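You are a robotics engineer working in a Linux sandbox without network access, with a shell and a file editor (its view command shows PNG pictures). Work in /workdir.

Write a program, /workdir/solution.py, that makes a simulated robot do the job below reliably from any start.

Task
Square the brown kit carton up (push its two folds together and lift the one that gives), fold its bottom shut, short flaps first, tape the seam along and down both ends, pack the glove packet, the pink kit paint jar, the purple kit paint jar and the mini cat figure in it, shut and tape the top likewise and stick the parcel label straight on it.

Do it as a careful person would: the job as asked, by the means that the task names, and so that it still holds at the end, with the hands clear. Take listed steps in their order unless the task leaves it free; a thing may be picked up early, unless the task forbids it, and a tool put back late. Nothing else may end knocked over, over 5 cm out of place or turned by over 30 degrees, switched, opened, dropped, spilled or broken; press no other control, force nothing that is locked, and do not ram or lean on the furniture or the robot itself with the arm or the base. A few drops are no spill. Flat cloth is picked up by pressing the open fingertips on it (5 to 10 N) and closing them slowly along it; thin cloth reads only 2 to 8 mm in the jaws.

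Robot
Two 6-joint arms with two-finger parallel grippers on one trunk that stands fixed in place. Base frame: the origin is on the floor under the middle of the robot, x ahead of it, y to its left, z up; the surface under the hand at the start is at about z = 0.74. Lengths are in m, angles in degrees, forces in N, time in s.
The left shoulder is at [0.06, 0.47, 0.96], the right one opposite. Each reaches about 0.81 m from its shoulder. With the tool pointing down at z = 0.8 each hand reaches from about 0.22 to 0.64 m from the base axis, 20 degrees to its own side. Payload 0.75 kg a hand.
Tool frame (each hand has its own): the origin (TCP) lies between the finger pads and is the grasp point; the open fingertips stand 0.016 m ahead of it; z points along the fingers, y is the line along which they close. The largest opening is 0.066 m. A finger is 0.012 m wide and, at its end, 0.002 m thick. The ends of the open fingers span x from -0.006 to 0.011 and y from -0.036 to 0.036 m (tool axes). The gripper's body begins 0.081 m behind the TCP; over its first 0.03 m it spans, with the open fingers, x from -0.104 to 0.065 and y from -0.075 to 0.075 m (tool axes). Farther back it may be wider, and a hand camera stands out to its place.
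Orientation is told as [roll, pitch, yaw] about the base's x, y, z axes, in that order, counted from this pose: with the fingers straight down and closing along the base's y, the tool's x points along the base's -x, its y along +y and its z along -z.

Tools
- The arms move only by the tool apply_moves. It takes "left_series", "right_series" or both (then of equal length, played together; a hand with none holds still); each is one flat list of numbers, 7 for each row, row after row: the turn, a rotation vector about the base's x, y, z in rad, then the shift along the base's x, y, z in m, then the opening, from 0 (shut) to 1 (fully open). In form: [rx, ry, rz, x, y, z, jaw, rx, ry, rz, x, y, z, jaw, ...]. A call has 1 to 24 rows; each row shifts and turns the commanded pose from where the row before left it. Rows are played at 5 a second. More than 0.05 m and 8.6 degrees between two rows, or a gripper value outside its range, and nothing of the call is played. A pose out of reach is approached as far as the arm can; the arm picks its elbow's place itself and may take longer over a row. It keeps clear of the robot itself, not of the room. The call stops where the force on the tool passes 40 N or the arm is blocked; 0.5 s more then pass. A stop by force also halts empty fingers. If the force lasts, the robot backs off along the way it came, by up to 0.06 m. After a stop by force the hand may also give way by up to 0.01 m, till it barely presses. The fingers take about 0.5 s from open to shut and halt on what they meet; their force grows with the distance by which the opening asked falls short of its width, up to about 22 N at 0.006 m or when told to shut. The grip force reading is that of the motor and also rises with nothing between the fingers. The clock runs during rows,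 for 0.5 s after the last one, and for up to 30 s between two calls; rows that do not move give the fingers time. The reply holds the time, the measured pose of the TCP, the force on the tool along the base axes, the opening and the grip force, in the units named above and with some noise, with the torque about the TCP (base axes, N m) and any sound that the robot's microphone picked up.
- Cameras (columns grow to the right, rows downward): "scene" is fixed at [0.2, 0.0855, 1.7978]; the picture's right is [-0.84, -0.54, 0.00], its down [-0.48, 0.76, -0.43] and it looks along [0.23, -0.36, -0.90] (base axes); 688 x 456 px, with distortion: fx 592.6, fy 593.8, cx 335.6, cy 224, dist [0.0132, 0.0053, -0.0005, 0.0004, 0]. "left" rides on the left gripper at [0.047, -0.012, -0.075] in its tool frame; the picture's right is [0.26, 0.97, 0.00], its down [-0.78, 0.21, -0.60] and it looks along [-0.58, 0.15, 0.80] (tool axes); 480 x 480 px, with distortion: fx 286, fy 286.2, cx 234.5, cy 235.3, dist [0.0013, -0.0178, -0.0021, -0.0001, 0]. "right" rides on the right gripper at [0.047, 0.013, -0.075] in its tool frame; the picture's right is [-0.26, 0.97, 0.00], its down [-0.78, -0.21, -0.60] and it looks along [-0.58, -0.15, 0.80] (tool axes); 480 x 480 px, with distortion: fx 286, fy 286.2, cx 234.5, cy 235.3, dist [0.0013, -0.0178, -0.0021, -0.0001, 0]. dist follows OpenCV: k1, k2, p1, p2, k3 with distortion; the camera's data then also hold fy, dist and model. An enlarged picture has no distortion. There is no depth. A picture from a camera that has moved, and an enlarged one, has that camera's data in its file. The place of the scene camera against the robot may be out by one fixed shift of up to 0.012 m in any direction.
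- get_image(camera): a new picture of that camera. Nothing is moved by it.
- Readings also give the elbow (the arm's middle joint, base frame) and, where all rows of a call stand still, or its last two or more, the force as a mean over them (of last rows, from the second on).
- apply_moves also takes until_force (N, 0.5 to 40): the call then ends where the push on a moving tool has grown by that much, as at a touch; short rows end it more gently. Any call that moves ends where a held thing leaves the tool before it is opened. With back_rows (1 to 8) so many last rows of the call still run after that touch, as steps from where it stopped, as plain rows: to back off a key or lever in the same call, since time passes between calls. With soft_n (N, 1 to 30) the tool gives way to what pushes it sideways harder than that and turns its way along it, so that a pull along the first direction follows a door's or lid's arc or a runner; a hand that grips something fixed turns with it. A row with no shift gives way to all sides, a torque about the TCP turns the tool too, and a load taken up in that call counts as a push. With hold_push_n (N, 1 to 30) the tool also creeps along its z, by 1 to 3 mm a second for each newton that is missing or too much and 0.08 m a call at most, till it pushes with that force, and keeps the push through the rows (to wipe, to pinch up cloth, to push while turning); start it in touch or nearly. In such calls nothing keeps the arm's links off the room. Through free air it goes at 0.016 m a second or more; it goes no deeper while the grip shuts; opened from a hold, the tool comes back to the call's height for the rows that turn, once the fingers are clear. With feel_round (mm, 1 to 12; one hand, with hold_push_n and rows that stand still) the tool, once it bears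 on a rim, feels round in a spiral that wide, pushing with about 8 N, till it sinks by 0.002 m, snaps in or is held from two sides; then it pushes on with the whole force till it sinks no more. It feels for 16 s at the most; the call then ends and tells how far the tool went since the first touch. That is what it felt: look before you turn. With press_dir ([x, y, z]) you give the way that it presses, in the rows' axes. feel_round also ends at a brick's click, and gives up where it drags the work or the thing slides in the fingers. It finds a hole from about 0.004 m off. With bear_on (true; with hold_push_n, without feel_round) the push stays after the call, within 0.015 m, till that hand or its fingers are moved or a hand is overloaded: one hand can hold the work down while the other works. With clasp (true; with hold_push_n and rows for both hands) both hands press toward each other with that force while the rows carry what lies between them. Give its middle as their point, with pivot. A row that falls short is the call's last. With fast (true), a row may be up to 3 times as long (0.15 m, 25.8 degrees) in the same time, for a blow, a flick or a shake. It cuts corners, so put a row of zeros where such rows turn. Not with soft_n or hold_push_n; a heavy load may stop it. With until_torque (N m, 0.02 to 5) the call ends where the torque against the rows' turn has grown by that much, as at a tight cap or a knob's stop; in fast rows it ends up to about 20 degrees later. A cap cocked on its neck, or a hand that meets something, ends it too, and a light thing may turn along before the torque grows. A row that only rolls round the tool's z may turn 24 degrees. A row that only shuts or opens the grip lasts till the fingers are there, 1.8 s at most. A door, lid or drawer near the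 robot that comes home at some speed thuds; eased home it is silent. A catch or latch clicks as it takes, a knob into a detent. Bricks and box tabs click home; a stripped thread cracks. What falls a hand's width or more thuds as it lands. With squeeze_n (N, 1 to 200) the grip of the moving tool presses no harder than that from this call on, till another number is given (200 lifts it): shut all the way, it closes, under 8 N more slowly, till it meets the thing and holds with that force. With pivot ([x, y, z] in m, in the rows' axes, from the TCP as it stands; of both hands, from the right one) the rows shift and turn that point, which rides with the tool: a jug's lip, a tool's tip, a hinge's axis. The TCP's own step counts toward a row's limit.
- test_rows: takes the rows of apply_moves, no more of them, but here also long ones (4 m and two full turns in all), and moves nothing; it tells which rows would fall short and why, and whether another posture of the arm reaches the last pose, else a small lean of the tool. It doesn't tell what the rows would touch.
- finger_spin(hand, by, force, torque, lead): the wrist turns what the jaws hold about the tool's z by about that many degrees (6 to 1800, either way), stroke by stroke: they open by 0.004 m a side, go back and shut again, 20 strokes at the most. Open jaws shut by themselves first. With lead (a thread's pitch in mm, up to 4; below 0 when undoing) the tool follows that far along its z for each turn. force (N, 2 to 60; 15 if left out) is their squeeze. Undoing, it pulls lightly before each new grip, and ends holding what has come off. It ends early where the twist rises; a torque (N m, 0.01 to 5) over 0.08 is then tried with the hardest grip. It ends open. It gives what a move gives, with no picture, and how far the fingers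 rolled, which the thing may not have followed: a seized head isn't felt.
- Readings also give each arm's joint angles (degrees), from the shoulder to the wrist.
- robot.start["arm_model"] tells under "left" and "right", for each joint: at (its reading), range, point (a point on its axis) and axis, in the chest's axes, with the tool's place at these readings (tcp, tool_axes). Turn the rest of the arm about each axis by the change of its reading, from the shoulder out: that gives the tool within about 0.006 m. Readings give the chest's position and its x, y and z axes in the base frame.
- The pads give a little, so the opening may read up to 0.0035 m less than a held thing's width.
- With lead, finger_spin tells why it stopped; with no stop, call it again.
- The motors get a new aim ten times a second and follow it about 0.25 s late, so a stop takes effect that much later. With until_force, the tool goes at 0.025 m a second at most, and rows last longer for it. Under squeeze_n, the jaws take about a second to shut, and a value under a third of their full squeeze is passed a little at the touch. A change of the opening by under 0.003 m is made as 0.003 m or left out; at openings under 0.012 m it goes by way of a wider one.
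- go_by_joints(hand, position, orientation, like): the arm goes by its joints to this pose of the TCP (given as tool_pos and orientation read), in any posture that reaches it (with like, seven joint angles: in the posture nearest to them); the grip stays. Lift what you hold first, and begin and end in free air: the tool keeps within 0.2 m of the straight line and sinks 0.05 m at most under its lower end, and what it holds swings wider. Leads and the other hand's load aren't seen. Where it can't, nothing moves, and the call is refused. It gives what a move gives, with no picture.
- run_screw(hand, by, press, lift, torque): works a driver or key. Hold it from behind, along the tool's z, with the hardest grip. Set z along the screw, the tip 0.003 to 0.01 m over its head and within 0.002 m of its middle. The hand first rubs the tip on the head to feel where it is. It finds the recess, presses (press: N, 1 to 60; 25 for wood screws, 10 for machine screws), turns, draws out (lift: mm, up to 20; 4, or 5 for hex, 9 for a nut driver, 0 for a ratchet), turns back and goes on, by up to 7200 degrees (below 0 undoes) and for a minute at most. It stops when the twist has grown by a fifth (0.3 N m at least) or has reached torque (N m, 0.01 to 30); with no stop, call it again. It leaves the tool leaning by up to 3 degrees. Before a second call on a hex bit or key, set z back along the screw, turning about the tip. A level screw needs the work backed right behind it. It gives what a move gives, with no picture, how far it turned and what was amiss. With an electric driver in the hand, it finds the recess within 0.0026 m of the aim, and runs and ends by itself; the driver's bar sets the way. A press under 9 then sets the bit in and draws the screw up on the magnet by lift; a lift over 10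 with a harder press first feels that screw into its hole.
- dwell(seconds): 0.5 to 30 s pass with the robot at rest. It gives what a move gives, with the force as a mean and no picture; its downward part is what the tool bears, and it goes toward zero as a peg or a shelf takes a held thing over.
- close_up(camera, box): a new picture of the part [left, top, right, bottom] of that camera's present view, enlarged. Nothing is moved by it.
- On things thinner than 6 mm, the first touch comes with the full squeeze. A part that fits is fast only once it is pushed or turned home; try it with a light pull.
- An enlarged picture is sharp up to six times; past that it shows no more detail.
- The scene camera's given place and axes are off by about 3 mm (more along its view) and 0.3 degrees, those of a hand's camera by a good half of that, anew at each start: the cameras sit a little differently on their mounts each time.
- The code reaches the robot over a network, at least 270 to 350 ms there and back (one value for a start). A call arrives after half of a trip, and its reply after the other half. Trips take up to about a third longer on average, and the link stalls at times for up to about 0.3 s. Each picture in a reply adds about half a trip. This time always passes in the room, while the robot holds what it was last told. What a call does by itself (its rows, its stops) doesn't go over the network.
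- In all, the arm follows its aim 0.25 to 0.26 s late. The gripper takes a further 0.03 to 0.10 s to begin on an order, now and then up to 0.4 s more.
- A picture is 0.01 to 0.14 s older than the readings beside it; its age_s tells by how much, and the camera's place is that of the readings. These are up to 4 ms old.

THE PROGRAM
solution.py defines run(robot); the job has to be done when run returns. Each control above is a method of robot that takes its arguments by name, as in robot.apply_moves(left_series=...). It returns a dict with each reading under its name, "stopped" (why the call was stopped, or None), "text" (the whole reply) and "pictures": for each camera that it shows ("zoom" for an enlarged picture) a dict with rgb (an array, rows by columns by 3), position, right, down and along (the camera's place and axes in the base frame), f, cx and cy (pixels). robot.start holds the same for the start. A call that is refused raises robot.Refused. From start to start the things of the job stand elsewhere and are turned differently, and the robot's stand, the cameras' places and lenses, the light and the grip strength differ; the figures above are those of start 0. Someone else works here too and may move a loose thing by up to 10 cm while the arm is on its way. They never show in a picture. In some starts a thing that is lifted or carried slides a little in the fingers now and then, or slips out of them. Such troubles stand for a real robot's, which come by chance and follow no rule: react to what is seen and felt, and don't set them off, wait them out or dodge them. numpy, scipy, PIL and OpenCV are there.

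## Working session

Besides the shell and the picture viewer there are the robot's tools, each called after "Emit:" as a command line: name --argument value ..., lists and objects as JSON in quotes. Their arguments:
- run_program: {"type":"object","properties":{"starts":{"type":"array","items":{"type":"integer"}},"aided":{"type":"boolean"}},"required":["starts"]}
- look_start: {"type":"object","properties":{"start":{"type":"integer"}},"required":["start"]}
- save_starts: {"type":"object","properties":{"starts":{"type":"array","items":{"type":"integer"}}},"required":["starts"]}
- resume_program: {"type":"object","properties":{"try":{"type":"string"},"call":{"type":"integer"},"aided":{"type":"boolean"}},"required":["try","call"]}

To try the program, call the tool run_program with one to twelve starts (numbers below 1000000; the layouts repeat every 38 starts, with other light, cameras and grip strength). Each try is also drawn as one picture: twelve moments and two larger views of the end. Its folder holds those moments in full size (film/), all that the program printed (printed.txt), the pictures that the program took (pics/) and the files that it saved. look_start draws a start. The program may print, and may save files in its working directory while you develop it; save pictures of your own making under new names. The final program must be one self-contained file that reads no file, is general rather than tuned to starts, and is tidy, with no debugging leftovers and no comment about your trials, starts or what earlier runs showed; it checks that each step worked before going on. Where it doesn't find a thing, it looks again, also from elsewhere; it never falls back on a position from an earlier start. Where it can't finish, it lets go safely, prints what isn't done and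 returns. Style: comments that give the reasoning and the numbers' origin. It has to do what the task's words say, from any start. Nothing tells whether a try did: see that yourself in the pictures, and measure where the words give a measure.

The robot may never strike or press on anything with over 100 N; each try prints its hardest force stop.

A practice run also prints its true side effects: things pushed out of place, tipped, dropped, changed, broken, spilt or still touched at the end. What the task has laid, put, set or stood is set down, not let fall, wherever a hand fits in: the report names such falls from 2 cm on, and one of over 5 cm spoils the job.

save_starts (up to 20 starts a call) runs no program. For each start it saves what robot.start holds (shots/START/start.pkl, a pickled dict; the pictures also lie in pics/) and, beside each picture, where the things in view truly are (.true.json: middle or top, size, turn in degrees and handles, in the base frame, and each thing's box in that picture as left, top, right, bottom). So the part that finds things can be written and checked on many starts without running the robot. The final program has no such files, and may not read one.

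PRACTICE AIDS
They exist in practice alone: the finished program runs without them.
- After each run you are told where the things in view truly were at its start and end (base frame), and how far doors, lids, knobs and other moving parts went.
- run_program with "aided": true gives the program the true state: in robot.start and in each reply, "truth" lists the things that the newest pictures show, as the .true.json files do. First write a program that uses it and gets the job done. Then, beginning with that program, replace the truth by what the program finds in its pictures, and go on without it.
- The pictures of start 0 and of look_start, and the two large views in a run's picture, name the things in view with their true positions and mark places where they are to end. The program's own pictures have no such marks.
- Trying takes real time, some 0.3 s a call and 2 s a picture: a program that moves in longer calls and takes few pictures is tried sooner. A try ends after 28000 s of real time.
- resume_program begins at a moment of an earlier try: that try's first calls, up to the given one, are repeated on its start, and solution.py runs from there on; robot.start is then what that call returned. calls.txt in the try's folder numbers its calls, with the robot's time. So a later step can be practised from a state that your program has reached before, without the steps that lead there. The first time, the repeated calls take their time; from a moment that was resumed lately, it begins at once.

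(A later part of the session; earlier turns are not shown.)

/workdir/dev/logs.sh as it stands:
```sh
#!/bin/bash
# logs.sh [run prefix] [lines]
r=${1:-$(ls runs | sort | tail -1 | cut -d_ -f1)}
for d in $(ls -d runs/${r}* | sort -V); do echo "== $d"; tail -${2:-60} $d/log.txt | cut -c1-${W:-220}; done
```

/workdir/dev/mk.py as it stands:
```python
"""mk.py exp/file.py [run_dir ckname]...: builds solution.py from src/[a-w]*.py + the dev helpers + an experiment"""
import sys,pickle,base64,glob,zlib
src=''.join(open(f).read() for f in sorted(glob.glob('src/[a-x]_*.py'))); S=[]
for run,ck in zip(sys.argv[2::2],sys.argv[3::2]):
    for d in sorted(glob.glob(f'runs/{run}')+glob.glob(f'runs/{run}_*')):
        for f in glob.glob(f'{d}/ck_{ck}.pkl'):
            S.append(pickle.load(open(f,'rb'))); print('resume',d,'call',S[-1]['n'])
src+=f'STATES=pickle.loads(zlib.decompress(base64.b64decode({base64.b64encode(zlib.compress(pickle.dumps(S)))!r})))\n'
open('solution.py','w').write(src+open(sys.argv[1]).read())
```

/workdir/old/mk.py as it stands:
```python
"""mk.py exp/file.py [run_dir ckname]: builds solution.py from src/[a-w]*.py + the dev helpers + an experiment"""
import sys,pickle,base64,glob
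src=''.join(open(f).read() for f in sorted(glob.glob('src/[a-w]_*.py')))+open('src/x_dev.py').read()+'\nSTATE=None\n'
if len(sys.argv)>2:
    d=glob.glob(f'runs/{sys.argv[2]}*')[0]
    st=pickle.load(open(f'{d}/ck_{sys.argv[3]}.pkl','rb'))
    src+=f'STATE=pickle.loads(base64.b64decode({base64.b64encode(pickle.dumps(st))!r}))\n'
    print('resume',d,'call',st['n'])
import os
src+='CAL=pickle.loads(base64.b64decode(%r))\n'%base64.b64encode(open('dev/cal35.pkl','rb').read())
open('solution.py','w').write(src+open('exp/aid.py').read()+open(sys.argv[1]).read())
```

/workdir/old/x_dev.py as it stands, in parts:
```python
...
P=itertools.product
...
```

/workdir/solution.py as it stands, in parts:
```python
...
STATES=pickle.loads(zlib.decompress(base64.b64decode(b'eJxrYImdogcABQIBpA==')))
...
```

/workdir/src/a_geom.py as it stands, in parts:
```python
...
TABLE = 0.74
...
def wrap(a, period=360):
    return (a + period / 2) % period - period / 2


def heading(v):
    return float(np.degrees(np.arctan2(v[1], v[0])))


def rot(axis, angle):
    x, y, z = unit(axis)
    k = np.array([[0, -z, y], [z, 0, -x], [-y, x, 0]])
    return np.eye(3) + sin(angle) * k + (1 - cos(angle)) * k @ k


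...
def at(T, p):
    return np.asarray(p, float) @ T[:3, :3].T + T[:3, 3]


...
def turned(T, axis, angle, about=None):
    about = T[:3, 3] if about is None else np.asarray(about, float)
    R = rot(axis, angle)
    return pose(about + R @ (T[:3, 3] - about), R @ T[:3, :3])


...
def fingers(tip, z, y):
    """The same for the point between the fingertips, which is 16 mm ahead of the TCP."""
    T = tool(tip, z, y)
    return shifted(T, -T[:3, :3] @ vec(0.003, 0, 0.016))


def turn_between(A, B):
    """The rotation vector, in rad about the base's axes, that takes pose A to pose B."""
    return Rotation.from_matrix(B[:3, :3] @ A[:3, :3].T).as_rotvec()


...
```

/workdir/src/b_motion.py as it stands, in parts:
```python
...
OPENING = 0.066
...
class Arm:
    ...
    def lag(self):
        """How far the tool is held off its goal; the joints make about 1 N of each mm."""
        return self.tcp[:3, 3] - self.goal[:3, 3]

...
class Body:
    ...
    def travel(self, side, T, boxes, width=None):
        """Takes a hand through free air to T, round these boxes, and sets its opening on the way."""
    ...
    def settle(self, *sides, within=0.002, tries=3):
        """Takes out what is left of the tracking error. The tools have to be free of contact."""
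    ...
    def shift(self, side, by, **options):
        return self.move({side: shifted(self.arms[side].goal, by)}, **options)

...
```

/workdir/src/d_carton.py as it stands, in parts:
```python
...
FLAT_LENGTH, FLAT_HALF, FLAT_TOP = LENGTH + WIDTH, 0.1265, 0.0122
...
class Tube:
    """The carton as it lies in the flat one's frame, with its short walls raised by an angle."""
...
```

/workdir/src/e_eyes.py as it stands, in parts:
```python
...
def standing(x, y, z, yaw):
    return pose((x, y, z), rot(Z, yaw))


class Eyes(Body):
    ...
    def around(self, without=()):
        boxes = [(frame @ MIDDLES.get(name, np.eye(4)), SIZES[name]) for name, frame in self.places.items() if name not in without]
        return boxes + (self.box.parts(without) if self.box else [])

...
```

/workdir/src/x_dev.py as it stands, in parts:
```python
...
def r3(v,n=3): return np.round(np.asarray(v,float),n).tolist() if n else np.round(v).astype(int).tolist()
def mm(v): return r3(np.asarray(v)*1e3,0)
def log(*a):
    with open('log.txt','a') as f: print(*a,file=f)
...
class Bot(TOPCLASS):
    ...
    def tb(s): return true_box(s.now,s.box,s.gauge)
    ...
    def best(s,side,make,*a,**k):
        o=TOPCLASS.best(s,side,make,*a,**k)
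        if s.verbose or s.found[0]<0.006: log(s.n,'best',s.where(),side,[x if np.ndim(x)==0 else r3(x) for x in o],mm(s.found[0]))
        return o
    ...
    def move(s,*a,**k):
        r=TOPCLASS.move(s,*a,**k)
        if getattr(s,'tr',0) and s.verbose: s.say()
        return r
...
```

Emit:
run_program --starts '[0,3,28,31,34,37]' --aided true

```text
start 0: the program ran to its end; ended at 314 s after 173 calls; force stops 0; side effects: none; picture: runs/080_start0/film.png
truly, at the start (base frame, m): brown kit carton middle [0.394, -0.225, 0.742], turned -93.0 degrees; glove packet middle [0.366, 0.15, 0.753], turned -45.0 degrees; brown kit carton inside top [0.349, -0.222, 0.818], turned -93.0 degrees; kit paint jar middle [0.597, -0.104, 0.765], turned -164.0 degrees; kit paint jar middle [0.449, 0.024, 0.765], turned -121.0 degrees; mini cat figure middle [0.365, -0.004, 0.778], turned 121.0 degrees; parcel label middle [0.599, 0.048, 0.815], turned -102.0 degrees; brown kit carton left bottom flap middle [0.311, -0.185, 0.748], turned to 0.0 degrees (shut 90.0, open 0.0); brown kit carton left wall middle [0.396, -0.19, 0.748], turned to 2.0 degrees (shut 90.0, open 0.0); label feeder middle [0.624, 0.043, 0.777], turned -102.0 degrees; brown kit carton front bottom flap middle [0.305, -0.22, 0.742], turned to 0.0 degrees (shut 90.0, open 0.0); brown kit carton left top flap middle [0.481, -0.194, 0.748], turned to 0.0 degrees (shut 90.0, open 0.0); brown kit carton back bottom flap middle [0.297, -0.369, 0.751], turned to 0.0 degrees (shut 90.0, open 0.0); brown kit carton back wall middle [0.386, -0.374, 0.751], turned to 178.0 degrees (shut 90.0, open 0.0); brown kit carton front top flap middle [0.483, -0.23, 0.742], turned to 0.0 degrees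 (shut 90.0, open 0.0); brown kit carton back top flap middle [0.474, -0.379, 0.751], turned to 0.0 degrees (shut 90.0, open 0.0)
truly, at the end (base frame, m): brown kit carton middle [0.408, -0.194, 0.742], turned -103.0 degrees; brown kit carton inside top [0.365, -0.184, 0.818], turned -103.0 degrees; kit paint jar middle [0.442, 0.256, 0.765], turned -135.0 degrees; parcel label middle [0.599, 0.048, 0.815], turned -102.0 degrees; brown kit carton back bottom flap middle [0.288, -0.321, 0.751], turned to 0.0 degrees (shut 90.0, open 0.0); brown kit carton back wall middle [0.375, -0.34, 0.751], turned to 178.0 degrees (shut 90.0, open 0.0); brown kit carton back top flap middle [0.461, -0.36, 0.751], turned to 0.0 degrees (shut 90.0, open 0.0); red tape gun middle [0.413, -0.595, 0.769], turned 12.0 degrees; brown kit carton front bottom flap middle [0.322, -0.174, 0.742], turned to 0.1 degrees (shut 90.0, open 0.0); brown kit carton left bottom flap middle [0.333, -0.141, 0.748], turned to 0.0 degrees (shut 90.0, open 0.0); brown kit carton left wall middle [0.416, -0.16, 0.748], turned to 2.0 degrees (shut 90.0, open 0.0); brown kit carton front top flap middle [0.495, -0.214, 0.742], turned to 0.0 degrees (shut 90.0, open 0.0); brown kit carton left top flap middle [0.499, -0.179, 0.748], turned to 0.0 degrees (shut 90.0, open 0.0)
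truly, parts that move: brown kit carton left bottom flap turns from 90 (shut) to 0 (open) degrees: 0 at the start, 0 to 0 on the way, 0 at the end; brown kit carton left wall turns from 90 (shut) to 0 (open) degrees: 2 at the start, 2 to 2 on the way, 2 at the end; brown kit carton front bottom flap turns from 90 (shut) to 0 (open) degrees: 0 at the start, 0 to 0.1 on the way, 0.1 at the end; brown kit carton left top flap turns from 90 (shut) to 0 (open) degrees: 0 at the start, 0 to 0 on the way, 0 at the end; brown kit carton back bottom flap turns from 90 (shut) to 0 (open) degrees: 0 at the start, 0 to 0 on the way, 0 at the end; brown kit carton back wall turns from 90 (shut) to 0 (open) degrees: 178 at the start, 178 to 178 on the way, 178 at the end; brown kit carton front top flap turns from 90 (shut) to 0 (open) degrees: 0 at the start, 0 to 0 on the way, 0 at the end; brown kit carton back top flap turns from 90 (shut) to 0 (open) degrees: 0 at the start, 0 to 0 on the way, 0 at the end

start 3: the program ran to its end; ended at 209 s after 110 calls; force stops 0; side effects: none; picture: runs/080_start3/film.png
truly, at the start (base frame, m): brown kit carton middle [0.443, -0.247, 0.742], turned -85.0 degrees; glove packet middle [0.301, -0.063, 0.753], turned -104.0 degrees; brown kit carton inside top [0.398, -0.251, 0.818], turned -85.0 degrees; kit paint jar middle [0.382, -0.05, 0.765], turned 103.0 degrees; kit paint jar middle [0.455, 0.175, 0.765], turned -64.0 degrees; mini cat figure middle [0.351, 0.068, 0.778], turned -15.0 degrees; parcel label middle [0.515, -0.009, 0.815], turned -78.0 degrees; label feeder middle [0.541, -0.004, 0.777], turned -78.0 degrees; brown kit carton back wall middle [0.457, -0.396, 0.751], turned to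 178.0 degrees (shut 90.0, open 0.0); brown kit carton back bottom flap middle [0.368, -0.405, 0.751], turned to 0.0 degrees (shut 90.0, open 0.0); brown kit carton left wall middle [0.439, -0.212, 0.748], turned to 2.0 degrees (shut 90.0, open 0.0); brown kit carton front bottom flap middle [0.354, -0.255, 0.742], turned to 0.0 degrees (shut 90.0, open 0.0); brown kit carton back top flap middle [0.545, -0.388, 0.751], turned to 0.0 degrees (shut 90.0, open 0.0); brown kit carton left bottom flap middle [0.355, -0.22, 0.748], turned to 0.0 degrees (shut 90.0, open 0.0); brown kit carton front top flap middle [0.531, -0.239, 0.742], turned to 0.0 degrees (shut 90.0, open 0.0); brown kit carton left top flap middle [0.524, -0.204, 0.748], turned to 0.0 degrees (shut 90.0, open 0.0)
truly, at the end (base frame, m): brown kit carton middle [0.464, -0.215, 0.742], turned -100.0 degrees; glove packet middle [0.509, 0.36, 0.753], turned -179.0 degrees; brown kit carton inside top [0.42, -0.207, 0.818], turned -100.0 degrees; kit paint jar middle [0.408, 0.381, 0.765], turned -37.0 degrees; kit paint jar middle [0.455, 0.175, 0.765], turned -64.0 degrees; mini cat figure middle [0.323, 0.378, 0.778], turned 21.0 degrees; parcel label middle [0.515, -0.009, 0.815], turned -78.0 degrees; brown kit carton back bottom flap middle [0.351, -0.347, 0.751], turned to 0.0 degrees (shut 90.0, open 0.0); brown kit carton back wall middle [0.438, -0.363, 0.751], turned to 178.0 degrees (shut 90.0, open 0.0); brown kit carton back top flap middle [0.525, -0.378, 0.751], turned to 0.0 degrees (shut 90.0, open 0.0); brown kit carton front bottom flap middle [0.377, -0.2, 0.742], turned to 0.0 degrees (shut 90.0, open 0.0); brown kit carton left bottom flap middle [0.387, -0.166, 0.748], turned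 to 0.0 degrees (shut 90.0, open 0.0); brown kit carton left wall middle [0.47, -0.181, 0.748], turned to 2.0 degrees (shut 90.0, open 0.0); brown kit carton front top flap middle [0.552, -0.231, 0.742], turned to 0.0 degrees (shut 90.0, open 0.0); red tape gun middle [0.53, -0.655, 0.769], turned -7.0 degrees
truly, parts that move: brown kit carton back wall turns from 90 (shut) to 0 (open) degrees: 178 at the start, 178 to 178 on the way, 178 at the end; brown kit carton back bottom flap turns from 90 (shut) to 0 (open) degrees: 0 at the start, 0 to 0 on the way, 0 at the end; brown kit carton left wall turns from 90 (shut) to 0 (open) degrees: 2 at the start, 2 to 2 on the way, 2 at the end; brown kit carton front bottom flap turns from 90 (shut) to 0 (open) degrees: 0 at the start, 0 to 0 on the way, 0 at the end; brown kit carton back top flap turns from 90 (shut) to 0 (open) degrees: 0 at the start, 0 to 0 on the way, 0 at the end; brown kit carton left bottom flap turns from 90 (shut) to 0 (open) degrees: 0 at the start, 0 to 0 on the way, 0 at the end; brown kit carton front top flap turns from 90 (shut) to 0 (open) degrees: 0 at the start, 0 to 0 on the way, 0 at the end; brown kit carton left top flap turns from 90 (shut) to 0 (open) degrees: 0 at the start, 0 to 0 on the way, 0 at the end

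start 28: the program ran to its end; ended at 135 s after 69 calls; force stops 0; side effects: none; picture: runs/080_start28/film.png
truly, at the start (base frame, m): brown kit carton middle [0.383, -0.104, 0.742], turned -55.0 degrees; glove packet middle [0.408, 0.203, 0.753], turned 128.0 degrees; brown kit carton inside top [0.346, -0.129, 0.818], turned -55.0 degrees; kit paint jar middle [0.544, 0.03, 0.765], turned -162.0 degrees; kit paint jar middle [0.431, 0.341, 0.765], turned -88.0 degrees; mini cat figure middle [0.505, 0.353, 0.778], turned -16.0 degrees; parcel label middle [0.512, 0.186, 0.815], turned -96.0 degrees; brown kit carton left wall middle [0.363, -0.075, 0.748], turned to 2.0 degrees (shut 90.0, open 0.0); brown kit carton left bottom flap middle [0.293, -0.123, 0.748], turned to 0.0 degrees (shut 90.0, open 0.0); brown kit carton front bottom flap middle [0.309, -0.155, 0.742], turned to 0.0 degrees (shut 90.0, open 0.0); brown kit carton left top flap middle [0.433, -0.027, 0.748], turned to 0.0 degrees (shut 90.0, open 0.0); brown kit carton front top flap middle [0.456, -0.054, 0.742], turned to 0.0 degrees (shut 90.0, open 0.0); brown kit carton back wall middle [0.468, -0.228, 0.751], turned to 178.0 degrees (shut 90.0, open 0.0); brown kit carton back bottom flap middle [0.395, -0.278, 0.751], turned to 0.0 degrees (shut 90.0, open 0.0); brown kit carton back top flap middle [0.541, -0.177, 0.751], turned to 0.0 degrees (shut 90.0, open 0.0); label feeder middle [0.538, 0.183, 0.777], turned -96.0 degrees
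truly, at the end (base frame, m): brown kit carton middle [0.399, -0.057, 0.742], turned -59.0 degrees; glove packet middle [0.408, 0.203, 0.753], turned 128.0 degrees; brown kit carton inside top [0.361, -0.08, 0.818], turned -59.0 degrees; kit paint jar middle [0.319, 0.452, 0.765], turned 78.0 degrees; kit paint jar middle [0.431, 0.341, 0.765], turned -88.0 degrees; mini cat figure middle [0.505, 0.353, 0.778], turned -16.0 degrees; parcel label middle [0.512, 0.186, 0.815], turned -96.0 degrees; red tape gun middle [0.443, -0.438, 0.769], turned 10.0 degrees; brown kit carton right bottom flap middle [0.421, -0.259, 0.744], turned to -0.0 degrees (shut 90.0, open 0.0); brown kit carton back bottom flap middle [0.399, -0.231, 0.751], turned to 0.0 degrees (shut 90.0, open 0.0); label feeder middle [0.538, 0.183, 0.777], turned -96.0 degrees; brown kit carton back wall middle [0.476, -0.186, 0.751], turned to 178.0 degrees (shut 90.0, open 0.0); brown kit carton left top flap middle [0.454, 0.017, 0.748], turned to 0.0 degrees (shut 90.0, open 0.0); brown kit carton left wall middle [0.381, -0.027, 0.748], turned to 2.0 degrees (shut 90.0, open 0.0); brown kit carton front bottom flap middle [0.323, -0.103, 0.742], turned to 0.0 degrees (shut 90.0, open 0.0); brown kit carton left bottom flap middle [0.308, -0.07, 0.748], turned to 0.0 degrees (shut 90.0, open 0.0)
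truly, parts that move: brown kit carton left wall turns from 90 (shut) to 0 (open) degrees: 2 at the start, 2 to 2 on the way, 2 at the end; brown kit carton left bottom flap turns from 90 (shut) to 0 (open) degrees: 0 at the start, 0 to 0 on the way, 0 at the end; brown kit carton front bottom flap turns from 90 (shut) to 0 (open) degrees: 0 at the start, 0 to 0 on the way, 0 at the end; brown kit carton left top flap turns from 90 (shut) to 0 (open) degrees: 0 at the start, 0 to 0 on the way, 0 at the end; brown kit carton front top flap turns from 90 (shut) to 0 (open) degrees: 0 at the start, 0 to 0 on the way, 0 at the end; brown kit carton back wall turns from 90 (shut) to 0 (open) degrees: 178 at the start, 178 to 178 on the way, 178 at the end; brown kit carton back bottom flap turns from 90 (shut) to 0 (open) degrees: 0 at the start, 0 to 0 on the way, 0 at the end; brown kit carton back top flap turns from 90 (shut) to 0 (open) degrees: 0 at the start, 0 to 0 on the way, 0 at the end

start 31: the program ran to its end; ended at 124 s after 61 calls; force stops 0; side effects: none; picture: runs/080_start31/film.png
truly, at the start (base frame, m): brown kit carton middle [0.386, -0.28, 0.742], turned -61.0 degrees; glove packet middle [0.331, -0.059, 0.753], turned -159.0 degrees; brown kit carton inside top [0.347, -0.301, 0.818], turned -61.0 degrees; kit paint jar middle [0.467, 0.012, 0.765], turned 171.0 degrees; kit paint jar middle [0.323, 0.225, 0.765], turned -114.0 degrees; mini cat figure middle [0.49, -0.06, 0.778], turned -172.0 degrees; parcel label middle [0.427, 0.132, 0.815], turned -81.0 degrees; brown kit carton left bottom flap middle [0.295, -0.289, 0.748], turned to 0.0 degrees (shut 90.0, open 0.0); brown kit carton front bottom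 flap middle [0.308, -0.322, 0.742], turned to 0.0 degrees (shut 90.0, open 0.0); brown kit carton left wall middle [0.369, -0.249, 0.748], turned to 2.0 degrees (shut 90.0, open 0.0); brown kit carton back bottom flap middle [0.379, -0.454, 0.751], turned to 0.0 degrees (shut 90.0, open 0.0); brown kit carton left top flap middle [0.444, -0.208, 0.748], turned to 0.0 degrees (shut 90.0, open 0.0); brown kit carton back wall middle [0.458, -0.411, 0.751], turned to 178.0 degrees (shut 90.0, open 0.0); brown kit carton front top flap middle [0.464, -0.237, 0.742], turned to 0.0 degrees (shut 90.0, open 0.0); brown kit carton back top flap middle [0.536, -0.369, 0.751], turned to 0.0 degrees (shut 90.0, open 0.0); label feeder middle [0.453, 0.136, 0.777], turned -81.0 degrees
truly, at the end (base frame, m): brown kit carton middle [0.386, -0.28, 0.742], turned -61.0 degrees; glove packet middle [0.331, -0.059, 0.753], turned -159.0 degrees; brown kit carton inside top [0.347, -0.301, 0.818], turned -61.0 degrees; kit paint jar middle [0.324, 0.32, 0.765], turned 71.0 degrees; kit paint jar middle [0.323, 0.225, 0.765], turned -114.0 degrees; mini cat figure middle [0.49, -0.06, 0.778], turned -172.0 degrees; parcel label middle [0.427, 0.132, 0.815], turned -81.0 degrees; brown kit carton left top flap middle [0.444, -0.208, 0.748], turned to 0.0 degrees (shut 90.0, open 0.0); brown kit carton front top flap middle [0.464, -0.237, 0.742], turned to 0.0 degrees (shut 90.0, open 0.0); label feeder middle [0.453, 0.136, 0.777], turned -81.0 degrees; brown kit carton left wall middle [0.369, -0.249, 0.748], turned to 2.0 degrees (shut 90.0, open 0.0); brown kit carton back bottom flap middle [0.379, -0.454, 0.751], turned to 0.0 degrees (shut 90.0, open 0.0); brown kit carton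 front bottom flap middle [0.308, -0.322, 0.742], turned to 0.0 degrees (shut 90.0, open 0.0); leaflet middle [0.741, -0.249, 0.873], turned -89.0 degrees; brown kit carton left bottom flap middle [0.295, -0.289, 0.748], turned to 0.0 degrees (shut 90.0, open 0.0); brown kit carton back wall middle [0.458, -0.411, 0.751], turned to 178.0 degrees (shut 90.0, open 0.0)
truly, parts that move: brown kit carton left bottom flap turns from 90 (shut) to 0 (open) degrees: 0 at the start, 0 to 0 on the way, 0 at the end; brown kit carton front bottom flap turns from 90 (shut) to 0 (open) degrees: 0 at the start, 0 to 0 on the way, 0 at the end; brown kit carton left wall turns from 90 (shut) to 0 (open) degrees: 2 at the start, 2 to 2 on the way, 2 at the end; brown kit carton back bottom flap turns from 90 (shut) to 0 (open) degrees: 0 at the start, 0 to 0 on the way, 0 at the end; brown kit carton left top flap turns from 90 (shut) to 0 (open) degrees: 0 at the start, 0 to 0 on the way, 0 at the end; brown kit carton back wall turns from 90 (shut) to 0 (open) degrees: 178 at the start, 178 to 178 on the way, 178 at the end; brown kit carton front top flap turns from 90 (shut) to 0 (open) degrees: 0 at the start, 0 to 0 on the way, 0 at the end; brown kit carton back top flap turns from 90 (shut) to 0 (open) degrees: 0 at the start, 0 to 0 on the way, 0 at the end

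start 34: the program ran to its end; ended at 166 s after 95 calls; force stops 0; side effects: none; picture: runs/080_start34/film.png
truly, at the start (base frame, m): brown kit carton middle [0.337, -0.13, 0.742], turned -85.0 degrees; glove packet middle [0.339, 0.131, 0.753], turned -43.0 degrees; brown kit carton inside top [0.292, -0.134, 0.818], turned -85.0 degrees; kit paint jar middle [0.391, 0.276, 0.765], turned 157.0 degrees; kit paint jar middle [0.451, 0.077, 0.765], turned 100.0 degrees; mini cat figure middle [0.294, 0.23, 0.778], turned 0.0 degrees; parcel label middle [0.582, 0.225, 0.815], turned -91.0 degrees; brown kit carton left wall middle [0.334, -0.095, 0.748], turned to 2.0 degrees (shut 90.0, open 0.0); brown kit carton left top flap middle [0.418, -0.088, 0.748], turned to 0.0 degrees (shut 90.0, open 0.0); brown kit carton left bottom flap middle [0.249, -0.102, 0.748], turned to 0.0 degrees (shut 90.0, open 0.0); brown kit carton front top flap middle [0.425, -0.123, 0.742], turned to 0.0 degrees (shut 90.0, open 0.0); brown kit carton front bottom flap middle [0.248, -0.138, 0.742], turned to 0.0 degrees (shut 90.0, open 0.0); brown kit carton back wall middle [0.349, -0.28, 0.751], turned to 178.0 degrees (shut 90.0, open 0.0); label feeder middle [0.608, 0.225, 0.777], turned -91.0 degrees; brown kit carton back top flap middle [0.437, -0.272, 0.751], turned to 0.0 degrees (shut 90.0, open 0.0); brown kit carton back bottom flap middle [0.26, -0.287, 0.751], turned to 0.0 degrees (shut 90.0, open 0.0)
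truly, at the end (base frame, m): brown kit carton middle [0.361, -0.095, 0.742], turned -96.0 degrees; glove packet middle [0.339, 0.448, 0.753], turned -1.0 degrees; brown kit carton inside top [0.317, -0.09, 0.818], turned -96.0 degrees; kit paint jar middle [0.391, 0.276, 0.765], turned 157.0 degrees; kit paint jar middle [0.445, 0.449, 0.765], turned 140.0 degrees; mini cat figure middle [0.294, 0.23, 0.778], turned 0.0 degrees; parcel label middle [0.582, 0.225, 0.815], turned -91.0 degrees; brown kit carton right bottom flap middle [0.257, -0.27, 0.744], turned to -0.0 degrees (shut 90.0, open 0.0); brown kit carton right wall middle [0.342, -0.279, 0.744], turned to 2.0 degrees (shut 90.0, open 0.0); brown kit carton back bottom flap middle [0.257, -0.235, 0.751], turned to 0.0 degrees (shut 90.0, open 0.0); brown kit carton back wall middle [0.346, -0.244, 0.751], turned to 178.0 degrees (shut 90.0, open 0.0); brown kit carton right top flap middle [0.426, -0.288, 0.744], turned to -0.0 degrees (shut 90.0, open 0.0); brown kit carton back top flap middle [0.434, -0.253, 0.751], turned to 0.0 degrees (shut 90.0, open 0.0); red tape gun middle [0.548, -0.554, 0.769], turned -7.0 degrees; label feeder middle [0.608, 0.225, 0.777], turned -91.0 degrees; brown kit carton left bottom flap middle [0.28, -0.051, 0.748], turned to 0.0 degrees (shut 90.0, open 0.0)
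truly, parts that move: brown kit carton left wall turns from 90 (shut) to 0 (open) degrees: 2 at the start, 2 to 2 on the way, 2 at the end; brown kit carton left top flap turns from 90 (shut) to 0 (open) degrees: 0 at the start, 0 to 0 on the way, 0 at the end; brown kit carton left bottom flap turns from 90 (shut) to 0 (open) degrees: 0 at the start, 0 to 0 on the way, 0 at the end; brown kit carton front top flap turns from 90 (shut) to 0 (open) degrees: 0 at the start, 0 to 0 on the way, 0 at the end; brown kit carton front bottom flap turns from 90 (shut) to 0 (open) degrees: 0 at the start, 0 to 0 on the way, 0 at the end; brown kit carton back wall turns from 90 (shut) to 0 (open) degrees: 178 at the start, 178 to 178 on the way, 178 at the end; brown kit carton back top flap turns from 90 (shut) to 0 (open) degrees: 0 at the start, 0 to 0 on the way, 0 at the end; brown kit carton back bottom flap turns from 90 (shut) to 0 (open) degrees: 0 at the start, 0 to 0 on the way, 0 at the end

start 37: the program ran to its end; ended at 253 s after 135 calls; force stops 0; side effects: none; picture: runs/080_start37/film.png
truly, at the start (base frame, m): brown kit carton middle [0.406, -0.257, 0.742], turned -56.0 degrees; glove packet middle [0.417, 0.078, 0.753], turned -22.0 degrees; brown kit carton inside top [0.369, -0.282, 0.818], turned -56.0 degrees; kit paint jar middle [0.564, -0.084, 0.765], turned -109.0 degrees; kit paint jar middle [0.435, -0.036, 0.765], turned 28.0 degrees; mini cat figure middle [0.317, 0.328, 0.778], turned -75.0 degrees; parcel label middle [0.594, 0.123, 0.815], turned -54.0 degrees; brown kit carton left wall middle [0.386, -0.228, 0.748], turned to 2.0 degrees (shut 90.0, open 0.0); brown kit carton left bottom flap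 middle [0.316, -0.276, 0.748], turned to 0.0 degrees (shut 90.0, open 0.0); brown kit carton left top flap middle [0.456, -0.18, 0.748], turned to 0.0 degrees (shut 90.0, open 0.0); brown kit carton front bottom flap middle [0.332, -0.307, 0.742], turned to 0.0 degrees (shut 90.0, open 0.0); brown kit carton front top flap middle [0.479, -0.207, 0.742], turned to 0.0 degrees (shut 90.0, open 0.0); brown kit carton back wall middle [0.49, -0.381, 0.751], turned to 178.0 degrees (shut 90.0, open 0.0); label feeder middle [0.615, 0.138, 0.777], turned -54.0 degrees; brown kit carton back bottom flap middle [0.417, -0.431, 0.751], turned to 0.0 degrees (shut 90.0, open 0.0); brown kit carton back top flap middle [0.563, -0.331, 0.751], turned to 0.0 degrees (shut 90.0, open 0.0)
truly, at the end (base frame, m): brown kit carton middle [0.422, -0.212, 0.742], turned -66.0 degrees; glove packet middle [0.435, 0.406, 0.753], turned 0.0 degrees; brown kit carton inside top [0.381, -0.229, 0.818], turned -66.0 degrees; kit paint jar middle [0.545, 0.428, 0.765], turned 63.0 degrees; kit paint jar middle [0.324, 0.426, 0.765], turned -82.0 degrees; mini cat figure middle [0.317, 0.328, 0.778], turned -75.0 degrees; parcel label middle [0.594, 0.123, 0.815], turned -54.0 degrees; brown kit carton back bottom flap middle [0.401, -0.384, 0.751], turned to 0.0 degrees (shut 90.0, open 0.0); brown kit carton front bottom flap middle [0.34, -0.247, 0.742], turned to 0.0 degrees (shut 90.0, open 0.0); brown kit carton back wall middle [0.482, -0.349, 0.751], turned to 178.0 degrees (shut 90.0, open 0.0); brown kit carton left bottom flap middle [0.33, -0.214, 0.748], turned to 0.0 degrees (shut 90.0, open 0.0); brown kit carton left wall middle [0.408, -0.179, 0.748], turned to 2.0 degrees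 (shut 90.0, open 0.0); red tape gun middle [0.513, -0.609, 0.769], turned 18.0 degrees; brown kit carton back top flap middle [0.563, -0.313, 0.751], turned to 0.0 degrees (shut 90.0, open 0.0); brown kit carton front top flap middle [0.503, -0.176, 0.742], turned to 0.0 degrees (shut 90.0, open 0.0); label feeder middle [0.615, 0.138, 0.777], turned -54.0 degrees
truly, parts that move: brown kit carton left wall turns from 90 (shut) to 0 (open) degrees: 2 at the start, 2 to 2 on the way, 2 at the end; brown kit carton left bottom flap turns from 90 (shut) to 0 (open) degrees: 0 at the start, 0 to 0 on the way, 0 at the end; brown kit carton left top flap turns from 90 (shut) to 0 (open) degrees: 0 at the start, 0 to 0 on the way, 0 at the end; brown kit carton front bottom flap turns from 90 (shut) to 0 (open) degrees: 0 at the start, 0 to 0 on the way, 0 at the end; brown kit carton front top flap turns from 90 (shut) to 0 (open) degrees: 0 at the start, 0 to 0 on the way, 0 at the end; brown kit carton back wall turns from 90 (shut) to 0 (open) degrees: 178 at the start, 178 to 178 on the way, 178 at the end; brown kit carton back bottom flap turns from 90 (shut) to 0 (open) degrees: 0 at the start, 0 to 0 on the way, 0 at the end; brown kit carton back top flap turns from 90 (shut) to 0 (open) degrees: 0 at the start, 0 to 0 on the way, 0 at the end
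```

```bash
cd /workdir && dev/logs.sh
```

```text
== runs/080_start0
flat [399, -110, 740] h-92.6 a2.0 gauge [-1, 5, 0] 0.6 edges 0.224 0.372 labe[-1, -2, 0] tape[-1, 1, 0] pink[0, -1] purp[0, -1] glov[-2, -4, 3] cat [0, -3, -2]
CK survey 35 t=68
38 check glov ok [2, -3, 0]
53 carry left glov True [340, 306, 753] lean 0
64 AGAIN purple jar [494, -54, 765] [0, -1]
64 check purp None [0, -1]
64 carry left purp False [448, 330, 765] lean 8
70 check cat  ok [2, -4, 13]
86 carry left cat  True [448, 330, 778] lean 0
90 check purp ok [0, 0]
104 carry left purp True [556, 330, 765] lean 34
110 check pink ok [1, 3]
119 apply_moves !! stopped in row 18 (right hand): the held thing left the tool; the commanded pose is now the measured one ['heard: thud'] clear_table>carry>carry>travel
135 AGAIN pink jar [366, 74, 765] [1, -3]
135 carry right pink False [328, 40, 765] lean 24
141 check pink ok [2, -3]
157 carry left pink True [436, 258, 765] lean 0
CK clear_table 157 t=292
160  [399, -110, 740] h-92.6 a2.0 | thought [399, -110, 740] h-92.6 a2.0
CK clear 160 t=295
168 pressed L[-1, -2, -8]w65.1 R[1, 2, 8]w65.5 [399, -110, 740] h-92.6 a2.0
CK pressed 168 t=305
169 slid L[-1, -2, -8]w65.1 R[4, -6, 8]w64.7 [402, -78, 740] h-92.6 a2.0
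170 twisted L[-1, -2, -8]w65.1 R[6, -1, 9]w65.9 [430, -79, 743] h-100.9 a2.0
173  [431, -82, 740] h-102.3 a2.0 | thought [480, -101, 740] h-117.6 a2.0
== runs/080_start3
flat [432, -139, 740] h-84.9 a2.0 gauge [0, -2, 0] -0.2 edges 0.224 0.416 labe[0, -1, 0] tape[-2, 3, 3] pink[0, -1] purp[1, -2] glov[0, 0, 0] cat [0, -2, 0]
CK survey 35 t=71
37 check cat  ok [2, -2, 0]
54 carry left cat  True [328, 378, 778] lean 0
60 check pink ok [0, 0]
76 carry left pink True [412, 378, 765] lean 16
80 check glov ok [3, 7, 0]
93 carry left glov True [520, 354, 753] lean 8
CK clear_table 93 t=183
96  [432, -139, 740] h-84.9 a2.0 | thought [432, -139, 740] h-84.9 a2.0
CK clear 96 t=187
105 pressed L[-1, 3, 1]w66.0 R[2, 2, 9]w66.0 [432, -139, 741] h-84.9 a2.0
CK pressed 105 t=199
106 slid L[-1, 4, 0]w66.0 R[6, -5, 8]w66.0 [439, -108, 740] h-85.3 a2.0
107 twisted L[-1, 4, 0]w66.0 R[8, -1, 9]w66.0 [483, -108, 743] h-99.3 a2.0
110  [483, -109, 739] h-100.3 a2.0 | thought [517, -119, 740] h-109.9 a2.0
== runs/080_start28
flat [324, -13, 740] h-55.7 a2.0 gauge [4, 0, 0] -0.3 edges 0.228 0.516 labe[-1, -1, 0] tape[0, 2, 1] pink[-1, 0] purp[-1, 0] glov[-1, -1, 0] cat [-1, -1, 1]
CK survey 35 t=68
38 check pink ok [-1, 0]
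54 carry left pink True [328, 450, 765] lean 24
CK clear_table 54 t=113
57  [324, -13, 741] h-55.7 a2.0 | thought [324, -13, 740] h-55.7 a2.0
CK clear 57 t=116
64 pressed L[1, -1, 2]w65.7 R[3, 1, 7]w65.7 [324, -13, 740] h-55.6 a2.0
CK pressed 64 t=126
65 slid L[1, -1, 3]w65.7 R[7, -2, 6]w65.3 [330, 24, 740] h-56.2 a2.0
66 twisted L[1, -1, 3]w65.7 R[4, 2, 6]w65.7 [346, 38, 740] h-59.4 a2.0
69  [347, 38, 740] h-59.5 a2.0 | thought [408, 51, 740] h-80.7 a2.0
== runs/080_start31
flat [337, -183, 740] h-61.7 a2.0 gauge [4, -1, 0] -0.4 edges 0.228 0.364 labe[-3, -2, 0] tape? pink[-3, -1] purp[-3, -3] glov[-2, -1, 1] cat [-3, -2, -8]
CK survey 35 t=68
40 check pink ok [-5, 1]
56 carry left pink True [328, 318, 765] lean 16
60 check cat  ok [-3, -1, 7]
TROUBLE clear_table Trouble('the left hand cannot reach [ 0.49 -0.06  0.85]') clear_table>carry>carry>pick>move>move 
== runs/080_start34
flat [332, -16, 740] h-85.1 a2.0 gauge [5, 5, 0] 0.4 edges 0.232 0.524 labe[-1, 0, 0] tape[-1, 0, 2] pink[-1, -1] purp[-1, -1] glov[-1, -1, 0] cat [-1, -1, 0]
CK survey 35 t=68
39 check glov ok [0, -2, 0]
56 carry left glov True [340, 450, 753] lean 0
61 check purp ok [0, -2]
80 carry left purp True [448, 450, 765] lean 0
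CK clear_table 80 t=144
83  [332, -16, 739] h-85.1 a2.0 | thought [332, -16, 740] h-85.1 a2.0
CK clear 83 t=147
90 pressed L[1, 0, 1]w65.4 R[2, 4, 9]w65.7 [332, -16, 740] h-84.9 a2.0
CK pressed 90 t=157
91 slid L[1, 1, 1]w65.4 R[5, -3, 9]w65.3 [339, 18, 740] h-85.6 a2.0
92 twisted L[1, 1, 1]w65.4 R[3, 0, 9]w65.9 [376, 19, 740] h-95.5 a2.0
95  [376, 19, 740] h-95.4 a2.0 | thought [417, 4, 740] h-110.1 a2.0
== runs/080_start37
flat [338, -167, 740] h-56.2 a2.0 gauge [-5, -1, 0] -0.5 edges 0.220 0.464 labe[-1, -1, 0] tape[-1, 3, 4] pink[0, 0] purp[0, -1] glov[-1, -1, 0] cat [1, -2, 0]
CK survey 35 t=70
38 check glov ok [1, 0, 0]
56 carry left glov True [436, 402, 753] lean 0
62 check purp ok [-2, -1]
78 carry left purp True [328, 426, 765] lean 16
83 check pink ok [0, 0]
101 carry right pink True [304, 40, 765] lean 16
107 check pink ok [1, -1]
123 carry left pink True [544, 426, 765] lean 0
CK clear_table 123 t=233
126  [338, -167, 740] h-56.2 a2.0 | thought [338, -167, 740] h-56.2 a2.0
CK clear 126 t=237
130 pressed L[-1, -1, 0]w65.9 R[0, -1, 7]w65.9 [339, -167, 741] h-56.3 a2.0
CK pressed 130 t=244
131 slid L[-1, 0, 0]w65.9 R[6, -4, 7]w65.9 [346, -131, 740] h-56.7 a2.0
132 twisted L[-1, 0, 0]w65.9 R[8, -1, 8]w65.9 [371, -113, 740] h-66.0 a2.0
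135  [372, -112, 739] h-66.8 a2.0 | thought [422, -104, 740] h-81.2 a2.0
```

```bash
cd /workdir && cat > exp/f2.py <<'EOF'
def run(robot):
    b=Bot(robot,STATES); a=b.right; K=b.box.frame
    def H(): t=b.tb(); return t.frame
    def place(K,spot,turn,rise): return K@fingers((*spot,FLAT_TOP+rise),-Z,rot(Z,turn)@Y)
    for spot,press,sg in (((0.2,-0.02),0.003,1),((0.2,-0.02),0.008,-1),((0.185,0.0),0.016,1),((0.3,0.0),0.005,-1),((0.3,-0.09),0.005,1)):
        K=standing(*H()[:2,3],TABLE,heading(H()[:3,0])); c=at(K,(*spot,0))
        way=b.best('right',lambda *w:[place(turned(K,Z,sg*k,c),spot,*w,0.03) for k in (0,45)],P(range(0,360,30)),b.around(Tube.names),OPENING)
        b.travel('right',place(K,spot,*way,0.03),b.around(Tube.names),OPENING); b.settle('right'); b.move({'right':place(K,spot,*way,0.006)}); b.settle('right')
        b.move({'right':place(K,spot,*way,-press)},speed=0.04); o=[]
        for k in (15,30,45):
            b.move({'right':place(turned(K,Z,sg*k,c),spot,*way,-press)},turn=15)
            o+=[round(wrap(heading(H()[:3,0])-heading(K[:3,0]))),r3(np.degrees(turn_between(a.goal,a.tcp))[2],0),mm(a.lag[2])]
        b.shift('right',0.03*Z); log(spot,press,sg,way,o,'end',round(wrap(heading(H()[:3,0])-heading(K[:3,0]))),mm(at(H(),(*spot,0))-c))
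EOF
python3 dev/mk.py exp/f2.py 080_start34 clear
```

```text
resume runs/080_start34 call 83
```

Emit:
resume_program --try "runs/080_start34" --call 83 --aided true

```text
start 34: the program ran to its end; ended at 214 s after 48 calls; force stops 2, the hardest at 42 N; side effects: none; picture: runs/081_start34/film.png
truly, at the start (base frame, m): brown kit carton middle [0.337, -0.13, 0.742], turned -85.0 degrees; glove packet middle [0.339, 0.131, 0.753], turned -43.0 degrees; brown kit carton inside top [0.292, -0.134, 0.818], turned -85.0 degrees; kit paint jar middle [0.391, 0.276, 0.765], turned 157.0 degrees; kit paint jar middle [0.451, 0.077, 0.765], turned 100.0 degrees; mini cat figure middle [0.294, 0.23, 0.778], turned 0.0 degrees; parcel label middle [0.582, 0.225, 0.815], turned -91.0 degrees; brown kit carton left wall middle [0.334, -0.095, 0.748], turned to 2.0 degrees (shut 90.0, open 0.0); brown kit carton left top flap middle [0.418, -0.088, 0.748], turned to 0.0 degrees (shut 90.0, open 0.0); brown kit carton left bottom flap middle [0.249, -0.102, 0.748], turned to 0.0 degrees (shut 90.0, open 0.0); brown kit carton front top flap middle [0.425, -0.123, 0.742], turned to 0.0 degrees (shut 90.0, open 0.0); brown kit carton front bottom flap middle [0.248, -0.138, 0.742], turned to 0.0 degrees (shut 90.0, open 0.0); brown kit carton back wall middle [0.349, -0.28, 0.751], turned to 178.0 degrees (shut 90.0, open 0.0); label feeder middle [0.608, 0.225, 0.777], turned -91.0 degrees; brown kit carton back top flap middle [0.437, -0.272, 0.751], turned to 0.0 degrees (shut 90.0, open 0.0); brown kit carton back bottom flap middle [0.26, -0.287, 0.751], turned to 0.0 degrees (shut 90.0, open 0.0)
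truly, at the end (base frame, m): brown kit carton middle [0.307, -0.129, 0.742], turned -54.0 degrees; glove packet middle [0.339, 0.448, 0.753], turned -1.0 degrees; brown kit carton inside top [0.271, -0.155, 0.818], turned -54.0 degrees; kit paint jar middle [0.391, 0.276, 0.765], turned 157.0 degrees; kit paint jar middle [0.445, 0.449, 0.765], turned 140.0 degrees; mini cat figure middle [0.294, 0.23, 0.778], turned 0.0 degrees; parcel label middle [0.582, 0.225, 0.815], turned -91.0 degrees; brown kit carton back bottom flap middle [0.324, -0.302, 0.751], turned to 0.4 degrees (shut 90.0, open 0.0); brown kit carton back wall middle [0.395, -0.25, 0.751], turned to 178.0 degrees (shut 90.0, open 0.0); brown kit carton back top flap middle [0.467, -0.197, 0.751], turned to 0.0 degrees (shut 90.0, open 0.0); brown kit carton front bottom flap middle [0.235, -0.181, 0.742], turned to 0.1 degrees (shut 90.0, open 0.0); brown kit carton left bottom flap middle [0.218, -0.15, 0.748], turned to 0.0 degrees (shut 90.0, open 0.0); brown kit carton left wall middle [0.286, -0.1, 0.748], turned to 2.0 degrees (shut 90.0, open 0.0); brown kit carton front top flap middle [0.379, -0.076, 0.742], turned to 0.0 degrees (shut 90.0, open 0.0); brown kit carton left top flap middle [0.355, -0.05, 0.748], turned to 0.0 degrees (shut 90.0, open 0.0); red tape gun middle [0.548, -0.554, 0.769], turned -7.0 degrees
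truly, parts that move: brown kit carton left wall turns from 90 (shut) to 0 (open) degrees: 2 at the start, 2 to 2 on the way, 2 at the end; brown kit carton left top flap turns from 90 (shut) to 0 (open) degrees: 0 at the start, 0 to 0 on the way, 0 at the end; brown kit carton left bottom flap turns from 90 (shut) to 0 (open) degrees: 0 at the start, 0 to 0 on the way, 0 at the end; brown kit carton front top flap turns from 90 (shut) to 0 (open) degrees: 0 at the start, 0 to 0 on the way, 0 at the end; brown kit carton front bottom flap turns from 90 (shut) to 0 (open) degrees: 0 at the start, 0 to 0.1 on the way, 0.1 at the end; brown kit carton back wall turns from 90 (shut) to 0 (open) degrees: 178 at the start, 178 to 178 on the way, 178 at the end; brown kit carton back top flap turns from 90 (shut) to 0 (open) degrees: 0 at the start, 0 to 0 on the way, 0 at the end; brown kit carton back bottom flap turns from 90 (shut) to 0 (open) degrees: 0 at the start, 0 to 0.5 on the way, 0.4 at the end
```

```bash
cd /workdir && dev/logs.sh
```

```text
== runs/081_start34
resumed 83 ['survey', 'clear_table']
(0.2, -0.02) 0.003 1 (120,) [11, -2, 4, 24, -2, 4, 29, -2, 4] end 29 [1, 2, 1]
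99 apply_moves !! stopped in row 3 (right hand): the force on the tool passed its limit at 42 N (the readings are from after the stop); the commanded pose is now the measured one [] 
(0.2, -0.02) 0.008 -1 (150,) [-2, 2, 9, -4, 0, 0, -5, 1, 9] end -5 [8, 12, 1]
105 apply_moves !! stopped in row 3 (right hand): the force on the tool passed its limit at 40 N (the readings are from after the stop); the commanded pose is now the measured one [] 
(0.185, 0.0) 0.016 1 (120,) [3, -2, 18, 4, -1, 18, 5, -1, 19] end 7 [3, -5, 1]
(0.3, 0.0) 0.005 -1 (150,) [0, 2, 4, 0, 1, 4, -1, 1, 4] end -1 [13, 20, 2]
(0.3, -0.09) 0.005 1 (120,) [0, -1, 4, 2, 0, 4, 3, 0, 4] end 2 [-5, -20, 2]
```

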